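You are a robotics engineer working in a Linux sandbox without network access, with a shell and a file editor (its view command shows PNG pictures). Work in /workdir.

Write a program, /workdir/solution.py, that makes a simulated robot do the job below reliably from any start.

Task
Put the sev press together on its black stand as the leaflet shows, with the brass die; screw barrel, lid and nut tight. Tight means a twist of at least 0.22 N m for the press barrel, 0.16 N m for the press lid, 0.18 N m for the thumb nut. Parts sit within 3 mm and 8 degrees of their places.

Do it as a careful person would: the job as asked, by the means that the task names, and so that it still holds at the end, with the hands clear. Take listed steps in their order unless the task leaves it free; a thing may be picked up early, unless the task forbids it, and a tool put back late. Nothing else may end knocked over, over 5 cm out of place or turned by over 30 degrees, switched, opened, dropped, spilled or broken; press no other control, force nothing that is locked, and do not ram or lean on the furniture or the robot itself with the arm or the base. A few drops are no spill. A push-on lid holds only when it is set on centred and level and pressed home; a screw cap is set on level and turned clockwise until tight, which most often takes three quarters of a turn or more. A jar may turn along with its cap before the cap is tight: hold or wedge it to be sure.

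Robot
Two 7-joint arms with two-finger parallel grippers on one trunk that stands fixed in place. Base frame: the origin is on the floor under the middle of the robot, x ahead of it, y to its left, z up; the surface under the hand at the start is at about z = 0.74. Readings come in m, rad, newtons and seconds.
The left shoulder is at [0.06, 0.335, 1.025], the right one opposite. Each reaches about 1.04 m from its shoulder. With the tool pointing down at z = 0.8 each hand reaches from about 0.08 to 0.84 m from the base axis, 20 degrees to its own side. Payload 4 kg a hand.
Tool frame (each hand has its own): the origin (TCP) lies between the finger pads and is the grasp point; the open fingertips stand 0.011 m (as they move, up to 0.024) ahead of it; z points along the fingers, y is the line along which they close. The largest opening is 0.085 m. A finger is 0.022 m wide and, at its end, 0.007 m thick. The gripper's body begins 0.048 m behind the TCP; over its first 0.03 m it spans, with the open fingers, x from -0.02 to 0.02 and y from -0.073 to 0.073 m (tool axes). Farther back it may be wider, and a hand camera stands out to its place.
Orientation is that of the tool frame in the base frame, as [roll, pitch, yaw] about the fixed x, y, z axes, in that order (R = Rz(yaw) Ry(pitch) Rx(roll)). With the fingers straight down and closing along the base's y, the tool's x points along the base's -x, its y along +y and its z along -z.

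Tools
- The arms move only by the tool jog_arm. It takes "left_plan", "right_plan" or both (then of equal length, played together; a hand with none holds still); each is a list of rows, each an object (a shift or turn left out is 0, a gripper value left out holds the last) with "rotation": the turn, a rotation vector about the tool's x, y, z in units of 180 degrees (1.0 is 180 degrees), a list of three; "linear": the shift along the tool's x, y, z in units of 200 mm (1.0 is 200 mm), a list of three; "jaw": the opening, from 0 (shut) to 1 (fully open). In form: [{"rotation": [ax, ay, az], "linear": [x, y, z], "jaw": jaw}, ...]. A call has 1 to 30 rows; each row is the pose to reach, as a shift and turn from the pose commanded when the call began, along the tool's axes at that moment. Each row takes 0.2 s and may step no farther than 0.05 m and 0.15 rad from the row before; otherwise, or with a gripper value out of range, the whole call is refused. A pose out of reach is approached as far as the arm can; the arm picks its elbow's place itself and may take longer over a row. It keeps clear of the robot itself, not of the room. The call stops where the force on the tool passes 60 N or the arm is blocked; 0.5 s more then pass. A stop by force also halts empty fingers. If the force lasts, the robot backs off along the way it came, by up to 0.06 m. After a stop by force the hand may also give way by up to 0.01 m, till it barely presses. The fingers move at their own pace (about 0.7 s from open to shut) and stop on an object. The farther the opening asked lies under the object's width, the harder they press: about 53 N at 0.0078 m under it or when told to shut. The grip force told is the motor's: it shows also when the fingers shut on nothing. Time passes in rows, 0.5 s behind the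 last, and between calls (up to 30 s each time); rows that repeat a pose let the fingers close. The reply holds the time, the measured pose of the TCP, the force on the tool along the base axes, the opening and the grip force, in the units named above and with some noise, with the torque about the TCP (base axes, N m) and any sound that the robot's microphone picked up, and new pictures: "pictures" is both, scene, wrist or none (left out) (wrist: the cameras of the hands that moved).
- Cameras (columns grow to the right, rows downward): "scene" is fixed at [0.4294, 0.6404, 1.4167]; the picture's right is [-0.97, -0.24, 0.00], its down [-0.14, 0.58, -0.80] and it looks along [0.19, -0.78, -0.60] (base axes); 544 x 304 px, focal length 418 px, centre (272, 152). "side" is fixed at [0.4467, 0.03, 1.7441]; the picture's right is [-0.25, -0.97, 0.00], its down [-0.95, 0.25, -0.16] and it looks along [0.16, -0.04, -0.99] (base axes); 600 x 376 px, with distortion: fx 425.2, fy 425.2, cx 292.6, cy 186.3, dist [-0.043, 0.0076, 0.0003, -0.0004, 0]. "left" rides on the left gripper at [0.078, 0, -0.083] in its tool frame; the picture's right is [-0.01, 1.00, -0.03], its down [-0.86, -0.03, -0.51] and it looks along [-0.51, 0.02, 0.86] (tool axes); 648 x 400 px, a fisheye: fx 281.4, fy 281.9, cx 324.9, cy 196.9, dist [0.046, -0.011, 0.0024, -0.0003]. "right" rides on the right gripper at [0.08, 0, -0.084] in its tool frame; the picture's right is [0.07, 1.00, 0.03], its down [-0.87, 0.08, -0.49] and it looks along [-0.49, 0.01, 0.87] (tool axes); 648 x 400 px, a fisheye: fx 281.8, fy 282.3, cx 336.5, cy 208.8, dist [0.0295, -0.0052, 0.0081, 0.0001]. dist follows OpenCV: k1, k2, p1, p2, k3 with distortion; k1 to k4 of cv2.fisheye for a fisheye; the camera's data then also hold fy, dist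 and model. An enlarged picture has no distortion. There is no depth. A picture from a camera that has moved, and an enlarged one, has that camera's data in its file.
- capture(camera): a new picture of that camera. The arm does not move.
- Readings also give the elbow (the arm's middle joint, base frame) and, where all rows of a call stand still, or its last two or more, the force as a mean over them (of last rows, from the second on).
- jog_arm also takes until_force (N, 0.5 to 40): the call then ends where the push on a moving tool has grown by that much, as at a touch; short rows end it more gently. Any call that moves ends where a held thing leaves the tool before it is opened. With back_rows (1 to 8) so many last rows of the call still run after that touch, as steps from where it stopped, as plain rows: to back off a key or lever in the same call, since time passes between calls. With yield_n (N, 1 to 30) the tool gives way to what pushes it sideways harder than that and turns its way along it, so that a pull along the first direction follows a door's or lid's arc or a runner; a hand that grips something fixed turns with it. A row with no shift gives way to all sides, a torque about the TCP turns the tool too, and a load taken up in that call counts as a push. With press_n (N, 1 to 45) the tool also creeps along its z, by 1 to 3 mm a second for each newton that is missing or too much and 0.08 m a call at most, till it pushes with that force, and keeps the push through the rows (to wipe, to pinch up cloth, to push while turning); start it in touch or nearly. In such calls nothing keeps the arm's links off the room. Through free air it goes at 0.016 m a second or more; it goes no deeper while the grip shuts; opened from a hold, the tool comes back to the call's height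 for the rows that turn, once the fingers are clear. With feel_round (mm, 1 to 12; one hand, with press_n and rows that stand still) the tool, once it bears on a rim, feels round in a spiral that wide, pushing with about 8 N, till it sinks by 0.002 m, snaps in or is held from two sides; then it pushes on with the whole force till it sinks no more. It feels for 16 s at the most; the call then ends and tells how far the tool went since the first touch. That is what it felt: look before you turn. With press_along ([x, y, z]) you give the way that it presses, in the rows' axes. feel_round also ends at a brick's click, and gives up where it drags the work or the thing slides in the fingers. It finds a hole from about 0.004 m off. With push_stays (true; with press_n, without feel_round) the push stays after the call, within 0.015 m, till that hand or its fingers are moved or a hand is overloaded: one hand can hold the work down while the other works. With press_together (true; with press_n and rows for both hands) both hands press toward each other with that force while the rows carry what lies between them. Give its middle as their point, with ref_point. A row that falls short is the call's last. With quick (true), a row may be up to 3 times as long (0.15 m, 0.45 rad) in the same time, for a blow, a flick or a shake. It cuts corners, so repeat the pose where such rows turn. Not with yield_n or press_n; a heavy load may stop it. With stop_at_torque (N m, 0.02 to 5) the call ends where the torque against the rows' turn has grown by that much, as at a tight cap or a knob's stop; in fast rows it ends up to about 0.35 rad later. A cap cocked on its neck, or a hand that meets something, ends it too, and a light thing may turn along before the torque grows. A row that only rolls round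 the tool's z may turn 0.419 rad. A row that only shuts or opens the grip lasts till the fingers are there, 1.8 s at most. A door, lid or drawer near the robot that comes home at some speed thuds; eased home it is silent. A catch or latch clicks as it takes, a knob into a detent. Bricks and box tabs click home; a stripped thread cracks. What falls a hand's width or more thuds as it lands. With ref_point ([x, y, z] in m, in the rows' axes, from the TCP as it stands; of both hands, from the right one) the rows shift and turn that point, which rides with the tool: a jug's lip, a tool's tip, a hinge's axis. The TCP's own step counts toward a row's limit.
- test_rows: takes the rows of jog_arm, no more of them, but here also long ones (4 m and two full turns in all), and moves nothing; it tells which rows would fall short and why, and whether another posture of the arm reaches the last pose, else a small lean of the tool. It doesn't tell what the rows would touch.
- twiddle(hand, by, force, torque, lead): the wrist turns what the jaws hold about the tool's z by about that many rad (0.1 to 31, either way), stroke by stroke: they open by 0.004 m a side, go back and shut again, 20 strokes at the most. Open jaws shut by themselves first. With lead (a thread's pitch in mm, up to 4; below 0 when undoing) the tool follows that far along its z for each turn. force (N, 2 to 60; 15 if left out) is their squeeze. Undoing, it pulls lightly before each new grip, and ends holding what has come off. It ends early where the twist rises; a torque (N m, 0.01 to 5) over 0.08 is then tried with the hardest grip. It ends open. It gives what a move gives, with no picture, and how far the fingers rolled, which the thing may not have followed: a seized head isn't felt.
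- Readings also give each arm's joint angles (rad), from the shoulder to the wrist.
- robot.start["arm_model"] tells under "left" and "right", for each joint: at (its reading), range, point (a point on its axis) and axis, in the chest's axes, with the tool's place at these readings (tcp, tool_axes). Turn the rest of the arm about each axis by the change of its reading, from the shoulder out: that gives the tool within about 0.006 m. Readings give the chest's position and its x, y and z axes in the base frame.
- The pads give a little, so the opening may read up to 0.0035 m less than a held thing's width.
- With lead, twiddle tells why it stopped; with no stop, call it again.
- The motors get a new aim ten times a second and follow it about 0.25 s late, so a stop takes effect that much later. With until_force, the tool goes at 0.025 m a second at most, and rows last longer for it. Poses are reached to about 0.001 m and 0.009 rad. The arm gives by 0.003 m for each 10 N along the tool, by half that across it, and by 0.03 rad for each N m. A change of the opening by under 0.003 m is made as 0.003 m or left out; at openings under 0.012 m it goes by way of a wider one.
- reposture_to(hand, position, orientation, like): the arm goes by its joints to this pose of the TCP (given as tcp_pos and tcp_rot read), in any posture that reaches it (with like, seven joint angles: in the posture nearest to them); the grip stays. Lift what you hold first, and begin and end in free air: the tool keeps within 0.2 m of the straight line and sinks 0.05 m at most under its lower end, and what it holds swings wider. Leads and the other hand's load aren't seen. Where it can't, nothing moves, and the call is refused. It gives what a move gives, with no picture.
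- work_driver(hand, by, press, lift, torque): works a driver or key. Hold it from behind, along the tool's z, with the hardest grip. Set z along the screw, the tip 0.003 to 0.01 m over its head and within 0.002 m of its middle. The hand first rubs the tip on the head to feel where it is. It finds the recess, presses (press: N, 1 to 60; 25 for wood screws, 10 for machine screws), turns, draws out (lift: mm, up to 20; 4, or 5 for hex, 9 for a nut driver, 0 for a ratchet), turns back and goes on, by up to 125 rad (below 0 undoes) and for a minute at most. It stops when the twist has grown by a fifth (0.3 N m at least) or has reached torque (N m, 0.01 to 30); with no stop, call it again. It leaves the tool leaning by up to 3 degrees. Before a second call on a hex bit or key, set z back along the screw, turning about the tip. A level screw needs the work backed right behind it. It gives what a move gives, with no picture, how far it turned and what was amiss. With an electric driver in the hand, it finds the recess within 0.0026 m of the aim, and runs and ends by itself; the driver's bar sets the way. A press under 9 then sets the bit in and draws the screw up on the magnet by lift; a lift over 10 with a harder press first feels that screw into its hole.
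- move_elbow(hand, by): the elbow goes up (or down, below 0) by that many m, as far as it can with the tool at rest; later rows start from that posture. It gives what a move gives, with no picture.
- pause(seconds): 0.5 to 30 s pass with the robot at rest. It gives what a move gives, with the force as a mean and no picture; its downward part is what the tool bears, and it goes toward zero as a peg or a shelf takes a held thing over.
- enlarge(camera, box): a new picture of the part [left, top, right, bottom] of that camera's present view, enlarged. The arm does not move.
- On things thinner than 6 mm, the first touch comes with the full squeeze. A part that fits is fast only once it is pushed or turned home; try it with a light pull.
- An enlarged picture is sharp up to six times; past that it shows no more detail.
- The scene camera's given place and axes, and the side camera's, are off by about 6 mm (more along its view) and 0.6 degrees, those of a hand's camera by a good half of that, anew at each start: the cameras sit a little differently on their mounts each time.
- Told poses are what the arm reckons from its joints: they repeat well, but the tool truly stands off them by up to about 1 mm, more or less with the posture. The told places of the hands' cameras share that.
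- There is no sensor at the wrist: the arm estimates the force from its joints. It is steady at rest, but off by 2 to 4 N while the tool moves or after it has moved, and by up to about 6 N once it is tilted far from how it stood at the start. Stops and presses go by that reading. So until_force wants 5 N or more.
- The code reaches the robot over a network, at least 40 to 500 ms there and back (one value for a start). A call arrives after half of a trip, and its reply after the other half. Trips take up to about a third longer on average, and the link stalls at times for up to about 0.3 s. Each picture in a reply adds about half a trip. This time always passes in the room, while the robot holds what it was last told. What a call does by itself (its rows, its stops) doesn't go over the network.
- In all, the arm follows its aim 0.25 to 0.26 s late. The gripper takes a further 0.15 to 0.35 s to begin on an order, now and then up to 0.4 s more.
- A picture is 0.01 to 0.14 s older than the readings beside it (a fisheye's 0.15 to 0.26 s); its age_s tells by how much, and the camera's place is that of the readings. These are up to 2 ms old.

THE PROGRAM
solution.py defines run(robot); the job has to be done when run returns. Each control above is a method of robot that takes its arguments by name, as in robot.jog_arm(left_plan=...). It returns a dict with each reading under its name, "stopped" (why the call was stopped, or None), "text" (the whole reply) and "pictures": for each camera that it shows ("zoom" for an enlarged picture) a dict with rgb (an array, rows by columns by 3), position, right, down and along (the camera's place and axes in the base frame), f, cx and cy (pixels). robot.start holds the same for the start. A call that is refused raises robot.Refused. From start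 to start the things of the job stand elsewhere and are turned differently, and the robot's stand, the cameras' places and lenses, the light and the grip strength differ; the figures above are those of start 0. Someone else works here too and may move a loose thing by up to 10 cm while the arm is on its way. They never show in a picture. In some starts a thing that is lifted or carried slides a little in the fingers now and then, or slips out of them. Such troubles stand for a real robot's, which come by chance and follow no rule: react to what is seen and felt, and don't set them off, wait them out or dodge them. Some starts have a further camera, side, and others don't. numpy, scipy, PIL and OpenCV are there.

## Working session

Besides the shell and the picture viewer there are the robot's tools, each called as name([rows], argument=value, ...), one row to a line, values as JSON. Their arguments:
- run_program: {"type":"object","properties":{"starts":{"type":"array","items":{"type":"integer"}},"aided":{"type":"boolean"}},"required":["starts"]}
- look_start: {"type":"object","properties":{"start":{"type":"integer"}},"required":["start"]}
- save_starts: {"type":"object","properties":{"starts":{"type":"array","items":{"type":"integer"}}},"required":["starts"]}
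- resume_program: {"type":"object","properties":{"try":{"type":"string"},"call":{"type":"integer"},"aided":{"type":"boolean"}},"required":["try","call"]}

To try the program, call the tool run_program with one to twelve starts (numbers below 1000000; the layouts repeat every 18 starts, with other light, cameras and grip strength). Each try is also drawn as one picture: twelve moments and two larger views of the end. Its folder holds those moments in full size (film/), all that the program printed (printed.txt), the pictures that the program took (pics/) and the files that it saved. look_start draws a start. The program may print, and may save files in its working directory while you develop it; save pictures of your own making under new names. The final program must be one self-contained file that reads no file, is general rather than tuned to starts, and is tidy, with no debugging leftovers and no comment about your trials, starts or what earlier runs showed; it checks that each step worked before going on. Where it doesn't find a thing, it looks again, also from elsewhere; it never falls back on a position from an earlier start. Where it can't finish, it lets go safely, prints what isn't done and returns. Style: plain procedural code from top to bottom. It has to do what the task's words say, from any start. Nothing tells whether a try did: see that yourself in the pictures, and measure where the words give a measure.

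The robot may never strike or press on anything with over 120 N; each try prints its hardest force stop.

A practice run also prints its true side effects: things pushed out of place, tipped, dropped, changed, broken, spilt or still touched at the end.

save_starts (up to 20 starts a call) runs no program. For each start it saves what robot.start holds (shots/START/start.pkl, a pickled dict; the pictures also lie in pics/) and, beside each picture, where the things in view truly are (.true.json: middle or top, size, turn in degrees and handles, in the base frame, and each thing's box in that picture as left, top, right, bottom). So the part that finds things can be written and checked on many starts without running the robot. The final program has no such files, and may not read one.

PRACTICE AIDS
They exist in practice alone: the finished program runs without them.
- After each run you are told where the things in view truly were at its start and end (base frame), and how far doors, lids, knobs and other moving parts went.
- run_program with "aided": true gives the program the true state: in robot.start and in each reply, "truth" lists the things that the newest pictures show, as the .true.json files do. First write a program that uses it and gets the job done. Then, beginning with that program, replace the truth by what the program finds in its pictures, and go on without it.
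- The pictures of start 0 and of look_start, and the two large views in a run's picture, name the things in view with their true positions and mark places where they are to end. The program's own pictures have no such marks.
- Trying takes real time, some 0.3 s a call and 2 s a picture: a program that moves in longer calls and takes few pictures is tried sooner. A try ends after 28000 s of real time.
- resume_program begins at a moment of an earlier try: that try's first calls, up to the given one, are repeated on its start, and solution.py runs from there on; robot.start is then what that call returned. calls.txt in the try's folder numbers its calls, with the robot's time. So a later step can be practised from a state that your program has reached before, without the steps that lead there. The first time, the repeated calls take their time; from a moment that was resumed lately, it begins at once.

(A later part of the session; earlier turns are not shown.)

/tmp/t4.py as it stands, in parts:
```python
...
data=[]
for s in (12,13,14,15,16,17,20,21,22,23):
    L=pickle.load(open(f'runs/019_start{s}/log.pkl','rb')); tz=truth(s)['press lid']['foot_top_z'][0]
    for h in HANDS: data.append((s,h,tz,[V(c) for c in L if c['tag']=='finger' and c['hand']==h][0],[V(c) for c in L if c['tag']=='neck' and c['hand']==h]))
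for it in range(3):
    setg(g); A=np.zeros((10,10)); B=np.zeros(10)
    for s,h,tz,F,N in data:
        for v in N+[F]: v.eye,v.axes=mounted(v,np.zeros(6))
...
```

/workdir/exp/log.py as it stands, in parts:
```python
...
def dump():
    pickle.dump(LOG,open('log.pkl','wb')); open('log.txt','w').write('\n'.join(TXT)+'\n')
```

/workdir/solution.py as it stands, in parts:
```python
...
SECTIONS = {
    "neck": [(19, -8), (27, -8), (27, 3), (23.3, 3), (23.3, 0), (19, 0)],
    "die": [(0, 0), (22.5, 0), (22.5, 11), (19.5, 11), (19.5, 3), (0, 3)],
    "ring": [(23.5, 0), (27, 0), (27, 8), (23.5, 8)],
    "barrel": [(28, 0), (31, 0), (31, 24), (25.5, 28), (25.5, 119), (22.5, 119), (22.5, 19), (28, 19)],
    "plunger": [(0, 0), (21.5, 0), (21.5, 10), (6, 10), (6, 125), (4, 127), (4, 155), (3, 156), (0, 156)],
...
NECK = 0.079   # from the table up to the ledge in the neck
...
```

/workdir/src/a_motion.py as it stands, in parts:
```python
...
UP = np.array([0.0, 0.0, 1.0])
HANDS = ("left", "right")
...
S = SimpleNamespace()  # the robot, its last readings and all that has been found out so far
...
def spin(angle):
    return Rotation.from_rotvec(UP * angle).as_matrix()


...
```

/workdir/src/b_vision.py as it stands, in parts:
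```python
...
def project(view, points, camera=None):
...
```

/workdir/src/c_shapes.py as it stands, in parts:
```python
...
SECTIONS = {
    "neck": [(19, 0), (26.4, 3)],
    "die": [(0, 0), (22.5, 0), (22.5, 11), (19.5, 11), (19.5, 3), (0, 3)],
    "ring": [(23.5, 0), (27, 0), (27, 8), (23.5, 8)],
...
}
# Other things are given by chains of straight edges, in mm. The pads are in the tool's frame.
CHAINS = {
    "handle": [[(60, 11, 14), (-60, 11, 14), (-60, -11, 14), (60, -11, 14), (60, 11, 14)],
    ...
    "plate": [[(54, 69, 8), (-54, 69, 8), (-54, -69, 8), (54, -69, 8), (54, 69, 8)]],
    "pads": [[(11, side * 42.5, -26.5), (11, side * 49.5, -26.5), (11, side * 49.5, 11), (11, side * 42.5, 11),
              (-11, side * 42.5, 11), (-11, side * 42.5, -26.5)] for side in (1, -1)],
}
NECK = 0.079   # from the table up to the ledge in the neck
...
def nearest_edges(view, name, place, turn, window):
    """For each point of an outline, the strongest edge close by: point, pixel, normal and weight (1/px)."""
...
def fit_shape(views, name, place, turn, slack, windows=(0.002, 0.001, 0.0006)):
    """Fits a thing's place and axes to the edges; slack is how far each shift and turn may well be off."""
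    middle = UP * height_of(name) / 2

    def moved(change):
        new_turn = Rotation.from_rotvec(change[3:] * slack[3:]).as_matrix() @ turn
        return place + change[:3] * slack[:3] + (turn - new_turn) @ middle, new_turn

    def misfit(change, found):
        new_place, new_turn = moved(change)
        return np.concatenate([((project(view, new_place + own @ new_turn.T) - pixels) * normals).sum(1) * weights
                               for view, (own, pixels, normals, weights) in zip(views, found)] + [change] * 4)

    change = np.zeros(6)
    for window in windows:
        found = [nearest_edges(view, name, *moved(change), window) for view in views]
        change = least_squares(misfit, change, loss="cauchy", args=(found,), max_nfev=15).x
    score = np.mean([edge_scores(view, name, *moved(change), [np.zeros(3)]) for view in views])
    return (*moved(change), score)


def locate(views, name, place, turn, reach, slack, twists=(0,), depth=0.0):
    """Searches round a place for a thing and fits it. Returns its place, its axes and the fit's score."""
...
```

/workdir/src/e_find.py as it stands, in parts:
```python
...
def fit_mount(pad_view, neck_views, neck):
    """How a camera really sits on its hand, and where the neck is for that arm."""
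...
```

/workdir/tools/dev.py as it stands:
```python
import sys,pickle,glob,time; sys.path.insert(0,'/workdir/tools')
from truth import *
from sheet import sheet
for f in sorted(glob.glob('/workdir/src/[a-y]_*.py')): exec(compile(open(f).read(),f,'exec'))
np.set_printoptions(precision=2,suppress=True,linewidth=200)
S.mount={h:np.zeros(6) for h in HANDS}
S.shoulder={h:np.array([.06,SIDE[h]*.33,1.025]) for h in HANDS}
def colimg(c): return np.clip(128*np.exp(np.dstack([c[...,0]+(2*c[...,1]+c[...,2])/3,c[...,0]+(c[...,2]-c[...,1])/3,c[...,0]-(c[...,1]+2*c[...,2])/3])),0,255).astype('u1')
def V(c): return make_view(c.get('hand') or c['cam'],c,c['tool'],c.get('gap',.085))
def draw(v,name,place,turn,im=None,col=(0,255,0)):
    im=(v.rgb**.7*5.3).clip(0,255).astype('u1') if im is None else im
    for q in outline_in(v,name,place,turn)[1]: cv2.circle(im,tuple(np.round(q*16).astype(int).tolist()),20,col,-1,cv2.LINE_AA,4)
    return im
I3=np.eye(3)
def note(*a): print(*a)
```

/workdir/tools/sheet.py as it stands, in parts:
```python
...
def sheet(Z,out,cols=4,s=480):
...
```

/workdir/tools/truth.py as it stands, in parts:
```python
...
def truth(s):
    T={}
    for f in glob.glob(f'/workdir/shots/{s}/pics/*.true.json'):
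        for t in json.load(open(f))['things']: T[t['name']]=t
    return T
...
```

```bash
cd /workdir && free -m && python - <<'E'
s=open('/tmp/t4.py').read()
s=s.replace('''data=[]
for s in (12,13,14,15,16,17,20,21,22,23):
    L=pickle.load(open(f'runs/019_start{s}/log.pkl','rb')); tz=truth(s)['press lid']['foot_top_z'][0]
    for h in HANDS: data.append((s,h,tz,[V(c) for c in L if c['tag']=='finger' and c['hand']==h][0],[V(c) for c in L if c['tag']=='neck' and c['hand']==h]))
''','''def data():
  for s in (12,13,14,15,16,17,20,21,22,23):
    L=pickle.load(open(f'runs/019_start{s}/log.pkl','rb')); tz=truth(s)['press lid']['foot_top_z'][0]
    for h in HANDS: yield (s,h,tz,V([c for c in L if c['tag']=='finger' and c['hand']==h][0]),[V(c) for c in L if c['tag']=='neck' and c['hand']==h])
''').replace('in data:','in data():')
open('/tmp/t4.py','w').write(s)
E
time python /tmp/t4.py
```

```text
               total        used        free      shared  buff/cache   available
Mem:            3984         238        3848          13          43        3745
Swap:              0           0           0
[ 42.59  49.7   11.01 -26.     9.81   9.77  10.69  18.91  26.22   3.22]
[ 42.65  49.48  11.03 -26.11   9.75   9.55  10.81  18.88  26.17   3.26]
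12 l [ 3.77  0.2   2.41 -2.26  1.39 -8.2 ] [647.03 112.37   1.02] 0.1 0.32 [0. 0. 0. 0. 0. 0.] [0. 0. 0.]
12 r [-2.98 -0.06  0.75  3.73 -9.18 -2.06] [645.97 111.06   1.47] 0.2 0.36 [0. 0. 0. 0. 0. 0.] [0. 0. 0.]
13 l [ 2.9   1.09 -2.2  -5.91 -2.38 -5.89] [672.31  83.1    0.1 ] 0.1 0.33 [-0.01  0.17 -0.05  0.04  0.14  1.33] [0.01 0.01 0.53]
13 r [ 0.53  1.5   1.94 -1.23 -4.73  1.14] [672.92  82.16   1.03] 0.3 0.46 [ 0.09  0.19  0.01 -0.1  -0.48  1.09] [-0.12 -0.08  0.81]
14 l [-1.15 -1.07  2.38  6.9   0.38 -2.92] [664.08 -46.88   0.21] 0.2 0.22 [ 0.04  0.01  0.02 -0.11 -0.17  0.24] [-0.06  0.    0.13]
14 r [ 1.92 -0.55 -1.05 -5.38 -1.19  0.25] [663.87 -46.93   0.43] 0.2 0.18 [ 0.06  0.05  0.01  0.1  -0.35  0.15] [-0.07 -0.03 -0.  ]
15 l [ 3.98 -1.82 -3.96  9.76 -7.62  0.24] [673.18 -16.8    0.12] 0.2 0.22 [0. 0. 0. 0. 0. 0.] [0. 0. 0.]
15 r [ -1.56  -4.58   1.95  -6.48  -1.88 -10.19] [673.8  -15.98   0.15] 0.19 0.2 [0. 0. 0. 0. 0. 0.] [0. 0. 0.]
16 l [ 3.07  2.89  0.09 -0.33  0.02 -0.08] [634.95  58.5    1.16] 0.2 0.28 [0. 0. 0. 0. 0. 0.] [0. 0. 0.]
16 r [-0.41 -1.55  4.21  1.62  4.21 -1.19] [634.17  57.76   0.53] 0.2 0.37 [0. 0. 0. 0. 0. 0.] [0. 0. 0.]
17 l [ 0.72  1.07 -3.12 -3.85  2.5  -4.58] [661.1  132.19  -0.12] 0.1 0.14 [-0.01 -0.08 -0.03 -0.46  0.15 -0.36] [-0.01 -0.12  0.06]
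17 r [ 2.35 -4.56 -2.1   0.93  5.72  0.16] [661.25 132.43  -0.99] 0.29 0.24 [ 0.17 -0.17 -0.05 -0.65 -0.63 -0.39] [-0.01 -0.2   0.54]
20 l [ 0.11  1.45  2.87  0.01 -5.01 -5.86] [678.79  31.97  -0.56] 0.2 0.2 [-0.01  0.05 -0.07 -0.02  0.43  0.54] [ 0.1  -0.04  0.2 ]
20 r [-1.46  1.16  2.1  -4.49 -5.02 -2.69] [678.6   30.55   0.04] 0.27 0.12 [ 0.02 -0.03  0.01 -0.03 -0.08 -0.21] [-0.01 -0.02  0.  ]
21 l [  8.67   0.38 -12.57   9.21  -0.17  -0.93] [666.71   4.73  -0.45] 0.2 0.23 [ 0.06 -0.14  0.04 -0.42 -0.45 -0.61] [-0.14 -0.08 -0.17]
21 r [ 2.2  -1.33 -0.48  0.25 -5.86 -3.89] [666.53   5.42  -0.73] 0.2 0.29 [-0.   -0.01 -0.07  0.26  0.03 -0.12] [-0.02  0.08  0.61]
22 l [ 3.93 -0.38  1.37  2.94  0.38 -7.29] [628.11  96.38   0.08] 0.1 0.16 [-0.03 -0.07 -0.01 -0.32  0.23 -0.27] [ 0.01 -0.1   0.35]
22 r [-3.75 -0.71  2.83 -2.73 -4.32  5.21] [628.21  96.28   0.15] 0.1 0.15 [ 0.01 -0.07  0.01 -0.21 -0.   -0.4 ] [ 0.03 -0.05  0.08]
23 l [-2.93 -1.28  0.8  -2.8   1.58 -1.64] [693.99  -9.25  -0.36] 0.1 0.21 [-0.04  0.03  0.01 -0.08  0.26  0.25] [ 0.07 -0.07 -0.49]
23 r [ 0.75 -0.76  0.55  3.38 -0.32 -3.88] [694.19  -9.55  -0.18] 0.2 0.29 [ 0.02  0.05 -0.   -0.05  0.02  0.24] [-0.01 -0.03  0.56]
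[ 42.66  49.39  11.03 -26.17   9.78   9.4   10.87  18.88  26.16   3.27]
real	1m14.660s
user	1m19.537s
sys	0m3.239s
```

```bash
cd /workdir && python - <<'E'
s=open('src/c_shapes.py').read()
s=s.replace('''    "pads": [[(11, side * 42.5, -26.5), (11, side * 49.5, -26.5), (11, side * 49.5, 11), (11, side * 42.5, 11),
              (-11, side * 42.5, 11), (-11, side * 42.5, -26.5)] for side in (1, -1)],
''','''    "pads": [np.multiply(chain, [1, side, 1]) for side in (1, -1) for chain in (
        [(11, 42.6, -26.2), (11, 49.4, -26.2), (11, 49.4, 11)], [(9.8, 42.6, 9.4), (9.8, 49.4, 9.4)],
        [(11, 42.6, 11), (-11, 42.6, 11), (-11, 42.6, -26.2)])],
''').replace('"neck": [(19, 0), (26.4, 3)]','"neck": [(18.9, 0), (26.2, 3.2)]')
open('src/c_shapes.py','w').write(s)
E
cat tools/sheet.py tools/truth.py; python - <<'E'
exec(open('tools/dev.py').read())
import collections
C=collections.Counter()
for s in (12,13,14,15,16,17,20,21,22,23):
    L=pickle.load(open(f'runs/019_start{s}/log.pkl','rb'))
    C.update(c['tag'] for c in L)
print(C)
for k,v in truth(0).items(): print(k,{a:b for a,b in v.items() if a!='name'})
E
```

```text
import pickle,cv2,numpy as np,sys
def sheet(Z,out,cols=4,s=480):
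    rows=[]
    for r in range(0,len(Z),cols):
        ims=[]
        for lab,im in Z[r:r+cols]:
            f=s/max(im.shape);im=cv2.resize(im,None,fx=f,fy=f,interpolation=cv2.INTER_AREA)
            if im.ndim==2: im=np.dstack([im]*3)
            cv2.putText(im,lab,(3,14),0,.5,(255,255,0)); ims.append(im)
        M=np.zeros((max(i.shape[0] for i in ims),min(cols,len(Z))*s,3),'u1')
        for k,im in enumerate(ims): M[:im.shape[0],k*s:k*s+im.shape[1]]=im
        rows.append(M)
    cv2.imwrite(out,np.vstack(rows)[...,::-1])
if __name__=='__main__':
    L=pickle.load(open(sys.argv[1]+'/log.pkl','rb'))
    Z=[(f"{i} {c['tag']}",c['rgb']) for i,c in enumerate(L) if c['tag']]
    if len(sys.argv)>4: Z=eval(sys.argv[4])
    sheet(Z,'/tmp/a.png',int(sys.argv[2]),int(sys.argv[3]))
import json,glob,pickle
def truth(s):
    T={}
    for f in glob.glob(f'/workdir/shots/{s}/pics/*.true.json'):
        for t in json.load(open(f))['things']: T[t['name']]=t
    return T
def start(s): return pickle.load(open(f'/workdir/shots/{s}/start.pkl','rb'))
Counter({'neck': 176, 'survey': 80, 'finger': 40, 'rubber buffer': 12, 'press plunger': 10, 'fine sev die': 8, 'press barrel': 8, 'press lid': 8, 'sealing ring': 8, 'press handle': 6, 'thumb nut': 6, 'steel washer': 6})
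fine sev die {'centre': [0.563, 0.061, 0.745], 'size': [0.045, 0.045, 0.011], 'yaw': -4.0, 'tilt': 0, 'foot_top_z': [0.74, 0.751], 'box': [257, 171, 286, 199]}
sealing ring {'centre': [0.779, -0.19, 0.744], 'size': [0.054, 0.054, 0.008], 'yaw': 43.0, 'tilt': 0, 'foot_top_z': [0.74, 0.748], 'box': [158, 267, 175, 286]}
press plunger {'centre': [0.579, -0.04, 0.818], 'size': [0.043, 0.043, 0.156], 'yaw': 28.0, 'tilt': 0, 'foot_top_z': [0.74, 0.896], 'box': [172, 182, 227, 264]}
rubber buffer {'centre': [0.504, -0.128, 0.747], 'size': [0.026, 0.026, 0.014], 'yaw': -121.0, 'tilt': 0, 'foot_top_z': [0.74, 0.754], 'box': [145, 147, 163, 167]}
press handle {'centre': [0.676, -0.208, 0.749], 'size': [0.12, 0.022, 0.018], 'yaw': 25.0, 'tilt': 0, 'foot_top_z': [0.74, 0.758], 'box': [121, 216, 170, 267]}
steel washer {'centre': [0.813, 0.058, 0.755], 'size': [0.024, 0.024, 0.002], 'yaw': -103.0, 'tilt': 0, 'foot_top_z': [0.754, 0.756], 'box': [279, 292, 291, 301]}
press barrel {'centre': [0.75, 0.161, 0.769], 'size': [0.062, 0.062, 0.119], 'yaw': 156.0, 'tilt': 93, 'foot_top_z': [0.735, 0.803], 'box': [309, 247, 363, 312]}
press lid {'centre': [0.581, -0.195, 0.749], 'size': [0.059, 0.059, 0.018], 'yaw': -12.0, 'tilt': 0, 'foot_top_z': [0.74, 0.758], 'box': [119, 184, 151, 217]}
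thumb nut {'centre': [0.64, 0.054, 0.746], 'size': [0.028, 0.028, 0.012], 'yaw': -4.0, 'tilt': 0, 'foot_top_z': [0.74, 0.752], 'box': [264, 217, 281, 234]}
star die {'centre': [0.581, 0.133, 0.745], 'size': [0.045, 0.045, 0.011], 'yaw': -91.0, 'tilt': 0, 'foot_top_z': [0.74, 0.751], 'box': [304, 179, 332, 207]}
ribbon die {'centre': [0.591, 0.273, 0.745], 'size': [0.045, 0.045, 0.011], 'yaw': -54.0, 'tilt': 0, 'foot_top_z': [0.74, 0.751], 'box': [390, 183, 419, 211]}
wide spacer {'centre': [0.633, 0.376, 0.752], 'size': [0.026, 0.026, 0.024], 'yaw': -109.0, 'tilt': 0, 'foot_top_z': [0.74, 0.764], 'box': [448, 207, 466, 228]}
narrow spacer {'centre': [0.691, 0.331, 0.746], 'size': [0.026, 0.026, 0.012], 'yaw': -97.0, 'tilt': 0, 'foot_top_z': [0.74, 0.752]}
```

```bash
cd /workdir && cat > /tmp/t5.py <<'E'
exec(open('tools/dev.py').read())
D0=pickle.load(open('/tmp/cal1.pkl','rb')); D={}
NM={'fine sev die':'die','sealing ring':'ring','press barrel':'barrel','press plunger':'plunger','press lid':'lid','rubber buffer':'buffer','press handle':'handle','steel washer':'washer','thumb nut':'nut'}
OUT=[]
for s in (12,13,14,15,16,17,20,21,22,23):
    L=pickle.load(open(f'runs/019_start{s}/log.pkl','rb')); tz=truth(s)['press lid']['foot_top_z'][0]
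    for h in HANDS:
        S.mount[h]=np.zeros(6)
        D[s,h]=fit_mount(V([c for c in L if c['tag']=='finger' and c['hand']==h][0]),[V(c) for c in L if c['tag']=='neck' and c['hand']==h],D0[s,h][1])
    for c in L:
        if c['tag'] in NM: c['s']=s; c['name']=NM[c['tag']]; c['mount']=D[s,c['hand']][0]; c['table']=D[s,c['hand']][1][2]-NECK; OUT.append(c)
pickle.dump(D,open('/workdir/tools/cal.pkl','wb')); pickle.dump(OUT,open('/workdir/tools/parts.pkl','wb'))
for k,(m,P) in D.items(): print(k,m*1e3,(P[2]-NECK-truth(k[0])['press lid']['foot_top_z'][0])*1e3)
Z=[]
for n in NM.values():
    Z+=[(f"{c['s']} {n}",(c['rgb']**.7*5.3).clip(0,255).astype('u1')) for c in OUT if c['name']==n][:2]
sheet(Z,'/tmp/a.png',6,320)
E
python /tmp/t5.py
```

```text
(12, 'left') [ 3.7   0.21  2.45 -2.25  1.52 -8.22] 0.8075038194883533
(12, 'right') [-3.02 -0.05  0.8   3.74 -9.07 -1.98] 1.3156370801512551
(13, 'left') [ 2.87  1.07 -2.17 -5.98 -2.34 -5.89] 0.0099838267535457
(13, 'right') [ 0.47  1.49  1.98 -1.29 -4.61  1.18] 0.9692093954828396
(14, 'left') [-1.19 -1.04  2.41  7.01  0.45 -2.92] 0.12492906510430668
(14, 'right') [ 1.89 -0.54 -1.   -5.34 -1.18  0.23] 0.329411063100582
(15, 'left') [ 3.95 -1.81 -3.91  9.8  -7.58  0.2 ] -0.048307573769390544
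(15, 'right') [ -1.6   -4.57   2.01  -6.44  -1.82 -10.14] -0.04456179213496725
(16, 'left') [ 3.02  2.86  0.15 -0.44  0.1  -0.12] 0.9827710484077157
(16, 'right') [-0.48 -1.53  4.26  1.7   4.37 -1.19] 0.32531547548408923
(17, 'left') [ 0.74  1.05 -3.07 -3.89  2.24 -4.73] -0.19720084860741505
(17, 'right') [ 2.3  -4.56 -2.04  0.94  5.81  0.17] -1.074524769157592
(20, 'left') [ 0.08  1.45  2.9   0.   -4.95 -5.89] -0.6464642050210134
(20, 'right') [-1.49  1.15  2.15 -4.45 -4.98 -2.79] -0.06020036535137052
(21, 'left') [  8.61   0.38 -12.53   9.2   -0.05  -0.94] -0.5207465606815731
(21, 'right') [ 2.08 -1.34 -0.42 -0.12 -5.13 -3.94] -1.1842702248505699
(22, 'left') [ 3.91 -0.33  1.39  2.92  0.39 -6.77] -0.14649876143957297
(22, 'right') [-3.75 -0.71  2.88 -2.73 -4.35  5.16] 0.04704052723758512
(23, 'left') [-2.96 -1.27  0.86 -2.77  1.59 -1.63] -0.4614096092090403
(23, 'right') [ 0.71 -0.76  0.58  3.4  -0.23 -3.83] -0.2678362307059201
```

View /tmp/a.png

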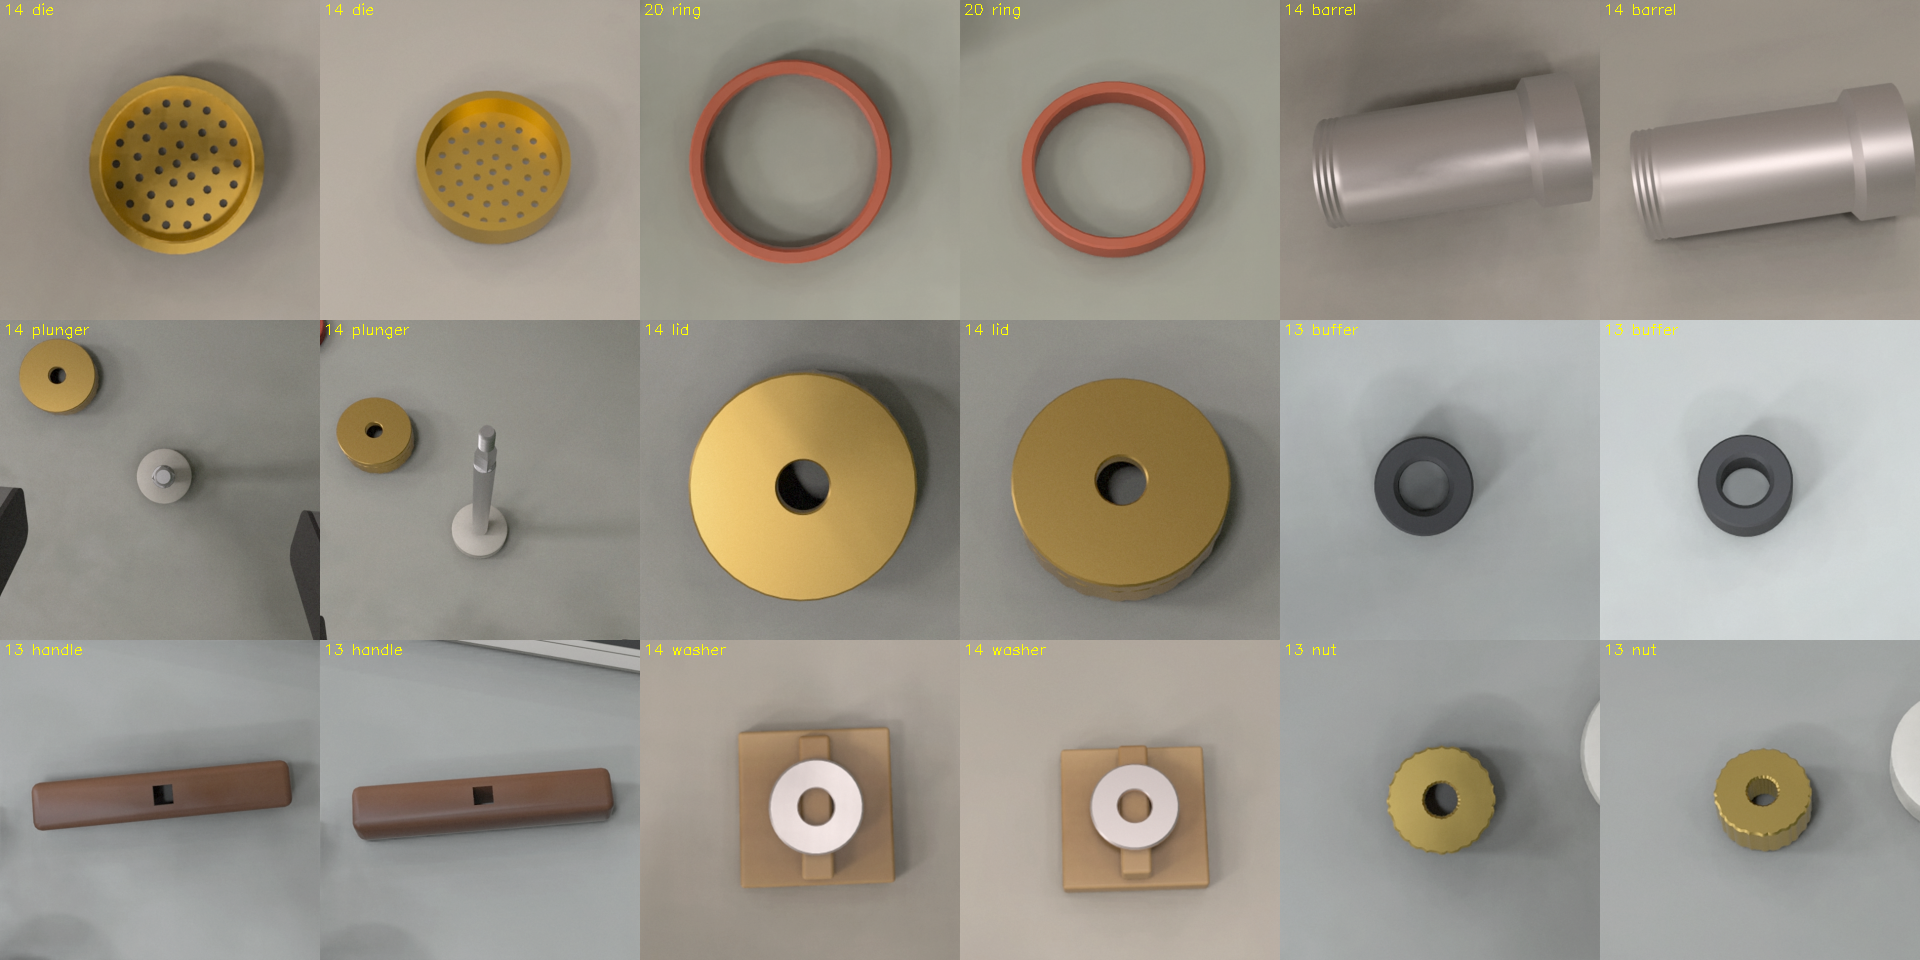

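```bash
cd /workdir && cat > /tmp/t6.py <<'E'
exec(open('tools/dev.py').read())
OUT=pickle.load(open('tools/parts.pkl','rb'))
Z=[]
for n in ['die','ring','barrel','plunger','lid','buffer','handle','washer','nut']:
    cs=[c for c in OUT if c['name']==n]; acc={}
    for k in range(0,len(cs),2):
        c=cs[k]; S.mount[c['hand']]=c['mount']; vs=[V(x) for x in cs[k:k+2]]; t=c['truth']
        C=np.array(t['centre']); P=np.r_[C[:2],t['foot_top_z'][0]]
        if n=='barrel':
            R=Rotation.from_rotvec([0,np.radians(93),0]).as_matrix()
            f=locate(vs,n,C-R[:,2]*.0595,R,.004,[.004,.004,.002,.02,.02,.05],np.arange(0,6.28,.05))
            e=f[0]+f[1][:,2]*.0595-C
        else:
            f=locate(vs,n,P,spin(np.radians(t['yaw'])),.004,[.004,.004,.0005,.001,.001,.05]); e=f[0]-P
        print(n,c['s'],e*1e3,round(f[2],2))
        for v in vs:
            own,px,nr,w=nearest_edges(v,n,f[0],f[1],.001)
            if n=='handle': continue
            r=np.hypot(own[:,0],own[:,1]); rad=own*[1,1,0]/r[:,None]
            p0=project(v,f[0]+own@f[1].T)
            J=np.column_stack([((project(v,f[0]+(own+d*1e-3)@f[1].T)-p0)*nr).sum(1) for d in (rad,UP)])
            y=((px-p0)*nr).sum(1)
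            for i in range(len(own)): acc.setdefault((round(r[i]*1e3,1),round(own[i,2]*1e3,1)),[]).append((*J[i]*w[i],y[i]*w[i]))
        if k==0: Z+=[(n,draw(v,n,f[0],f[1])) for v in vs[1:]]
        if k==2 and n in('barrel','plunger','handle'): Z+=[(n,draw(v,n,f[0],f[1])) for v in vs[:1]]
    for key in SECTIONS.get(n,[]):
        if key in acc:
            A=np.array(acc[key]); x=least_squares(lambda x:np.r_[A[:,:2]@x-A[:,2],x*2],[0,0],loss='cauchy').x
            print('   ',key,len(A),np.array(key)+x, np.median(abs(A[:,:2]@x-A[:,2])).round(2))
sheet(Z,'/tmp/a.png',4,480)
E
python /tmp/t6.py
```

```text
die 14 [ 0.24 -0.24 -1.45] 0.78
die 17 [ 0.47 -0.83  0.2 ] 0.79
die 20 [-0.13 -0.51  0.03] 0.71
die 22 [ 0.73 -0.12  0.12] 0.8
    (22.5, 0) 73 [22.46  0.12] 0.5
    (22.5, 11) 408 [22.5  10.68] 0.4
    (19.5, 11) 376 [19.6  11.28] 0.7
    (19.5, 3) 313 [19.87  2.01] 0.5
ring 20 [-0.73  1.84 -0.01] 0.84
ring 21 [-0.78  1.31 -0.07] 0.82
ring 22 [ 1.14 -0.29 -0.21] 0.78
ring 23 [-0.03 -0.69  0.27] 0.89
    (23.5, 0) 321 [23.38  0.16] 0.56
    (27, 0) 104 [26.64  0.24] 0.85
    (27, 8) 432 [26.74  7.62] 0.58
    (23.5, 8) 405 [23.53  8.29] 0.93
barrel 14 [-0.19 -0.47 -0.72] 0.42
barrel 17 [ 1.42 -3.47 -0.03] 0.51
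barrel 20 [-0.4   1.52 -0.27] 0.51
barrel 23 [-0.7   2.07  0.38] 0.4
    (28, 0) 114 [28.31  0.28] 0.27
    (31, 0) 303 [30.76  0.01] 0.41
    (31, 24) 269 [30.78 24.04] 0.16
    (25.5, 28) 202 [25.54 28.01] 0.04
    (25.5, 119) 218 [ 25.21 118.98] 0.52
    (22.5, 119) 7 [ 22.5  119.01] 0.03
    (22.5, 19) 7 [22.41 19.42] 0.31
    (28, 19) 11 [27.9 19.7] 0.28
plunger 14 [-0.69 -0.31  0.11] 0.72
plunger 17 [ 0.37  0.23 -0.01] 0.67
plunger 21 [-1.06  0.11  0.37] 0.74
plunger 22 [0.55 0.05 0.09] 0.73
plunger 23 [ 0.52 -0.66 -0.26] 0.7
    (21.5, 0) 152 [21.59  0.78] 0.3
    (21.5, 10) 454 [21.68 10.38] 0.56
    (6, 10) 113 [ 5.77 10.75] 0.46
    (6, 125) 258 [  5.89 125.09] 0.85
    (4, 127) 110 [  4.21 125.76] 0.57
    (4, 155) 280 [  3.94 154.19] 0.65
    (3, 156) 270 [  2.99 155.93] 0.3
lid 14 [-0.31 -0.34 -0.89] 0.83
lid 17 [ 0.57 -0.66 -0.42] 0.92
lid 22 [ 0.54 -0.65 -0.91] 0.87
lid 23 [ 0.91 -0.6  -0.99] 0.93
    (29.5, 0) 117 [29.33  0.38] 0.67
    (29.5, 18) 457 [29.44 17.9 ] 0.26
    (6.8, 18) 256 [ 6.73 17.93] 0.35
    (6.8, 12) 176 [ 6.74 13.55] 0.29
buffer 13 [0.88 1.67 0.2 ] 0.71
buffer 14 [-0.65  0.   -0.58] 0.56
buffer 17 [ 0.09 -0.75 -5.15] 0.76
buffer 20 [ 0.32 -0.03 -0.14] 0.6
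buffer 21 [-0.46  1.25 -0.01] 0.58
buffer 23 [ 0.6  -0.8   0.37] 0.68
    (7.5, 0) 244 [ 7.48 -0.11] 0.85
    (13, 0) 167 [12.95  0.92] 0.68
    (13, 14) 468 [12.9  13.96] 0.76
    (7.5, 14) 396 [ 7.49 14.72] 1.27
handle 13 [ 1.19 -0.35  0.77] 0.93
handle 14 [-0.43 -0.71  0.54] 0.89
handle 21 [-0.8   0.36 -1.49] 0.95
washer 14 [-0.65  0.19  0.52] 0.93
washer 21 [ 0.06  0.84 -0.48] 0.93
washer 23 [ 0.69 -0.5  -0.96] 0.92
    (12, 0) 163 [11.9   0.71] 0.64
    (12, 2) 228 [11.92  1.56] 0.65
nut 13 [0.53 0.07 0.21] 0.67
nut 21 [ 0.09  0.13 -1.52] 0.77
nut 22 [ 0.97 -0.98  0.25] 0.65
    (4.5, 0) 85 [4.42 0.52] 0.62
    (13.7, 0) 100 [13.59 -0.18] 0.79
    (13.7, 12) 239 [13.66 11.92] 0.68
    (4.5, 12) 174 [ 4.46 11.85] 0.53
```

View /tmp/a.png

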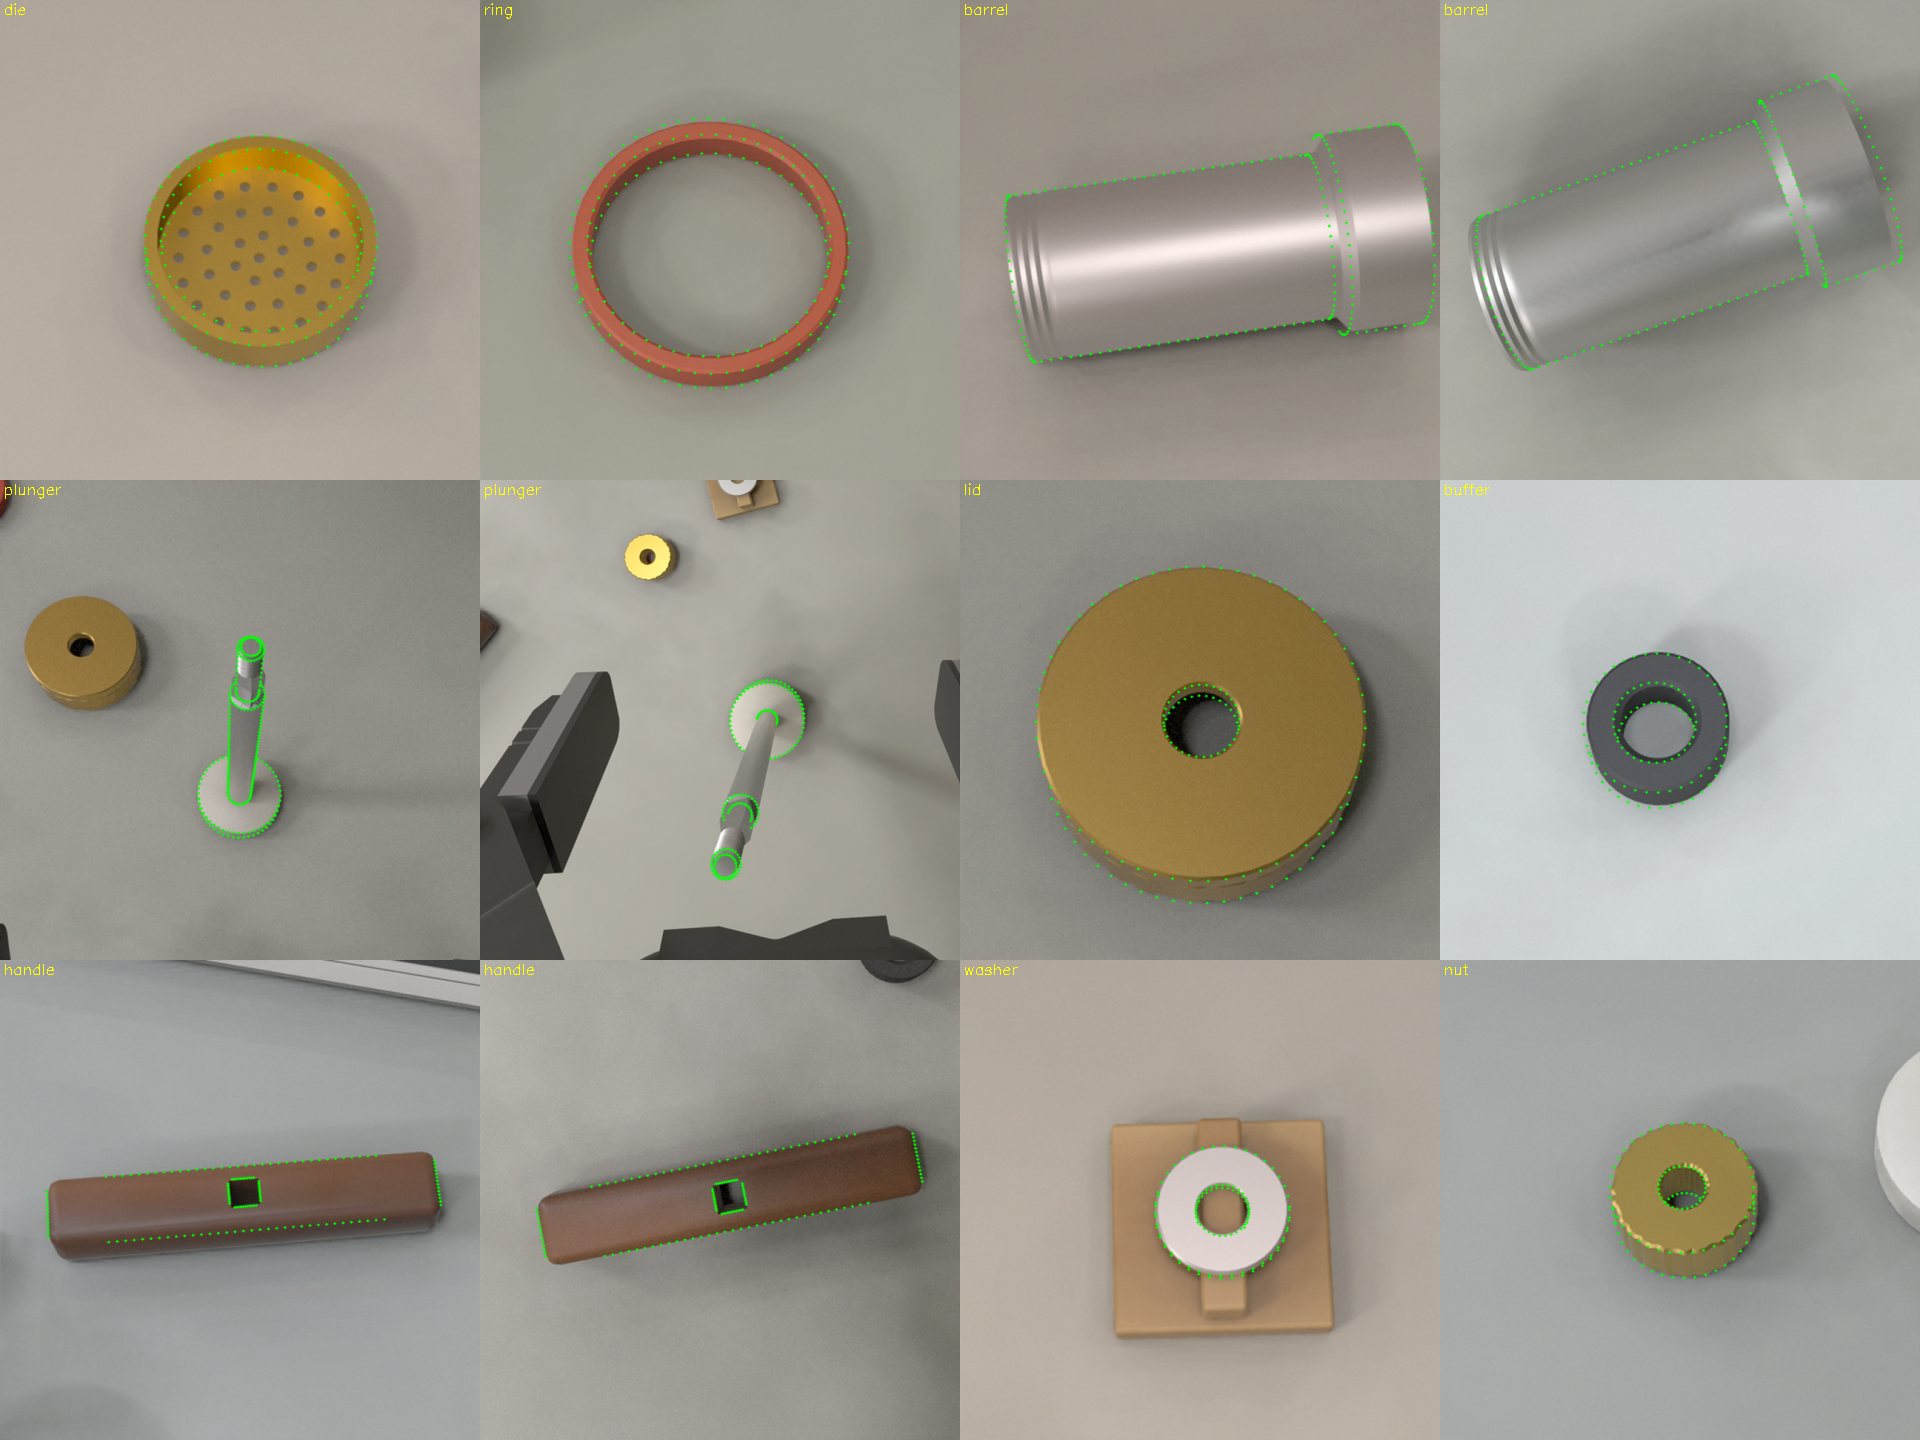

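```bash
cd /workdir && python - <<'E'
s=open('src/c_shapes.py').read()
a=s.index('    "die": [(0, 0)'); b=s.index('}\n# Other things')
s=s[:a]+'''    "die": [(0, 0), (22.5, 0), (22.5, 11), (19.7, 11), (19.7, 2), (0, 2)],
    "ring": [(23.4, 0), (26.7, 0), (26.7, 8), (23.4, 8)],
    "barrel": [(28.3, 0), (30.8, 0), (30.8, 20), (25.4, 24), (25.4, 119), (22.5, 119), (22.5, 19), (28.3, 19)],
    "plunger": [(0, 0), (21.6, 0), (21.6, 10.5), (5.9, 10.5), (5.9, 125), (4, 126), (4, 154.5), (3, 156), (0, 156)],
    "stud": [(0, 143), (4, 143), (4, 154.5), (3, 156), (0, 156)],
    "lid": [(26, 0), (29.4, 0), (29.4, 18), (6.7, 18), (6.7, 14), (26, 14)],
    "buffer": [(7.4, 0), (12.9, 0), (12.9, 14), (7.4, 14)],
    "washer": [(4.7, 0), (11.9, 0), (11.9, 2), (4.7, 2)],
    "nut": [(4.5, 0), (13.7, 0), (13.7, 12), (4.5, 12)],
'''+s[b:]
s=s.replace('''        return np.concatenate([((project(view, new_place + own @ new_turn.T) - pixels) * normals).sum(1) * weights
                               for view, (own, pixels, normals, weights) in zip(views, found)] + [change] * 4)
''','''        off = np.concatenate([((project(view, new_place + own @ new_turn.T) - pixels) * normals).sum(1) * weights
                              for view, (own, pixels, normals, weights) in zip(views, found)])
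        return np.r_[0.4 * np.sign(off) * np.sqrt(np.log1p(off ** 2)), change]
''').replace('least_squares(misfit, change, loss="cauchy", args=(found,), max_nfev=15)','least_squares(misfit, change, args=(found,), max_nfev=15)')
open('src/c_shapes.py','w').write(s)
E
python /tmp/t6.py
```

```text
die 14 [ 0.01 -0.08 -0.7 ] 0.8
die 17 [ 0.52 -0.81 -0.21] 0.82
die 20 [-0.06 -0.45 -0.02] 0.76
die 22 [ 0.75 -0.11  0.72] 0.91
    (22.5, 0) 73 [22.45  0.06] 0.42
    (22.5, 11) 408 [22.48 10.57] 0.39
    (19.7, 11) 376 [19.85 10.7 ] 0.34
    (19.7, 2) 309 [19.85  1.91] 0.42
ring 20 [-0.74  1.73 -0.28] 0.92
ring 21 [-0.66  1.3  -0.13] 0.89
ring 22 [ 1.16 -0.26 -0.21] 0.85
ring 23 [ 0.04 -0.65  0.23] 0.94
    (23.4, 0) 318 [23.35  0.24] 0.51
    (26.7, 0) 96 [26.61  0.28] 0.53
    (26.7, 8) 434 [26.7   7.64] 0.5
    (23.4, 8) 405 [23.27  7.71] 1.15
barrel 14 [-0.16 -0.47 -0.71] 0.44
barrel 17 [-0.01 -0.92  0.07] 0.48
barrel 20 [1.   1.41 0.19] 0.59
barrel 23 [ 0.85 -1.31 -1.02] 0.46
    (28.3, 0) 114 [27.79 -0.07] 0.57
    (30.8, 0) 295 [30.6 -0.1] 0.26
    (30.8, 20) 263 [30.6  20.04] 0.16
    (25.4, 24) 200 [25.38 24.06] 0.19
    (25.4, 119) 217 [ 24.84 119.09] 0.34
    (22.5, 119) 7 [ 22.51 119.26] 0.28
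    (22.5, 19) 7 [22.58 18.74] 0.12
    (28.3, 19) 11 [28.28 18.97] 2.3
plunger 14 [-0.8  -0.09  0.28] 0.72
plunger 17 [ 0.42  0.26 -0.03] 0.69
plunger 21 [-1.05  0.13  0.3 ] 0.74
plunger 22 [ 0.54  0.13 -0.24] 0.76
plunger 23 [ 0.32 -0.69 -0.08] 0.7
    (21.6, 0) 145 [21.59  1.03] 0.35
    (21.6, 10.5) 454 [21.68 10.53] 0.51
    (5.9, 10.5) 102 [ 5.75 10.78] 0.48
    (5.9, 125) 258 [  5.83 125.23] 0.71
    (4, 126) 110 [  4.1  124.88] 0.68
    (4, 154.5) 280 [  3.96 154.08] 0.69
    (3, 156) 270 [  2.98 155.95] 0.4
lid 14 [-0.37 -0.49 -0.61] 0.86
lid 17 [ 0.56 -0.66 -0.41] 0.96
lid 22 [ 0.57 -0.68 -0.71] 0.92
lid 23 [ 0.88 -0.62 -0.76] 0.96
    (29.4, 0) 126 [29.27  0.26] 0.76
    (29.4, 18) 457 [29.41 17.83] 0.24
    (6.7, 18) 256 [ 6.71 17.9 ] 0.38
    (6.7, 14) 185 [ 6.72 14.  ] 0.12
buffer 13 [1.1  1.53 0.04] 0.72
buffer 14 [-0.89  0.37  0.05] 0.6
buffer 17 [ 0.66 -0.46 -0.17] 0.74
buffer 20 [ 0.35 -0.03  0.02] 0.64
buffer 21 [-0.38  1.36 -0.06] 0.58
buffer 23 [ 0.93 -0.6   0.17] 0.72
    (7.4, 0) 234 [ 7.42 -0.31] 0.95
    (12.9, 0) 172 [12.76 -0.16] 1.19
    (12.9, 14) 468 [12.79 13.77] 0.88
    (7.4, 14) 384 [ 7.4  14.35] 0.84
handle 13 [ 1.21 -0.33  0.69] 0.93
handle 14 [-0.43 -0.72  0.49] 0.89
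handle 21 [-0.78  0.35 -1.33] 0.94
washer 14 [-0.56  0.17 -0.02] 0.93
washer 21 [ 0.07  0.83 -0.27] 0.94
washer 23 [ 0.64 -0.49 -0.38] 0.94
    (4.7, 0) 143 [4.59 1.1 ] 0.43
    (11.9, 0) 69 [11.9   0.48] 0.57
    (11.9, 2) 228 [11.9   1.52] 0.66
    (4.7, 2) 174 [4.61 1.81] 0.41
nut 13 [0.58 0.08 0.09] 0.68
nut 21 [ 0.04  0.19 -0.56] 0.74
nut 22 [ 0.95 -0.97  0.19] 0.65
    (4.5, 0) 85 [4.34 0.63] 0.64
    (13.7, 0) 100 [13.58 -0.18] 0.83
    (13.7, 12) 239 [13.65 11.86] 0.72
    (4.5, 12) 174 [ 4.48 11.92] 0.67
```

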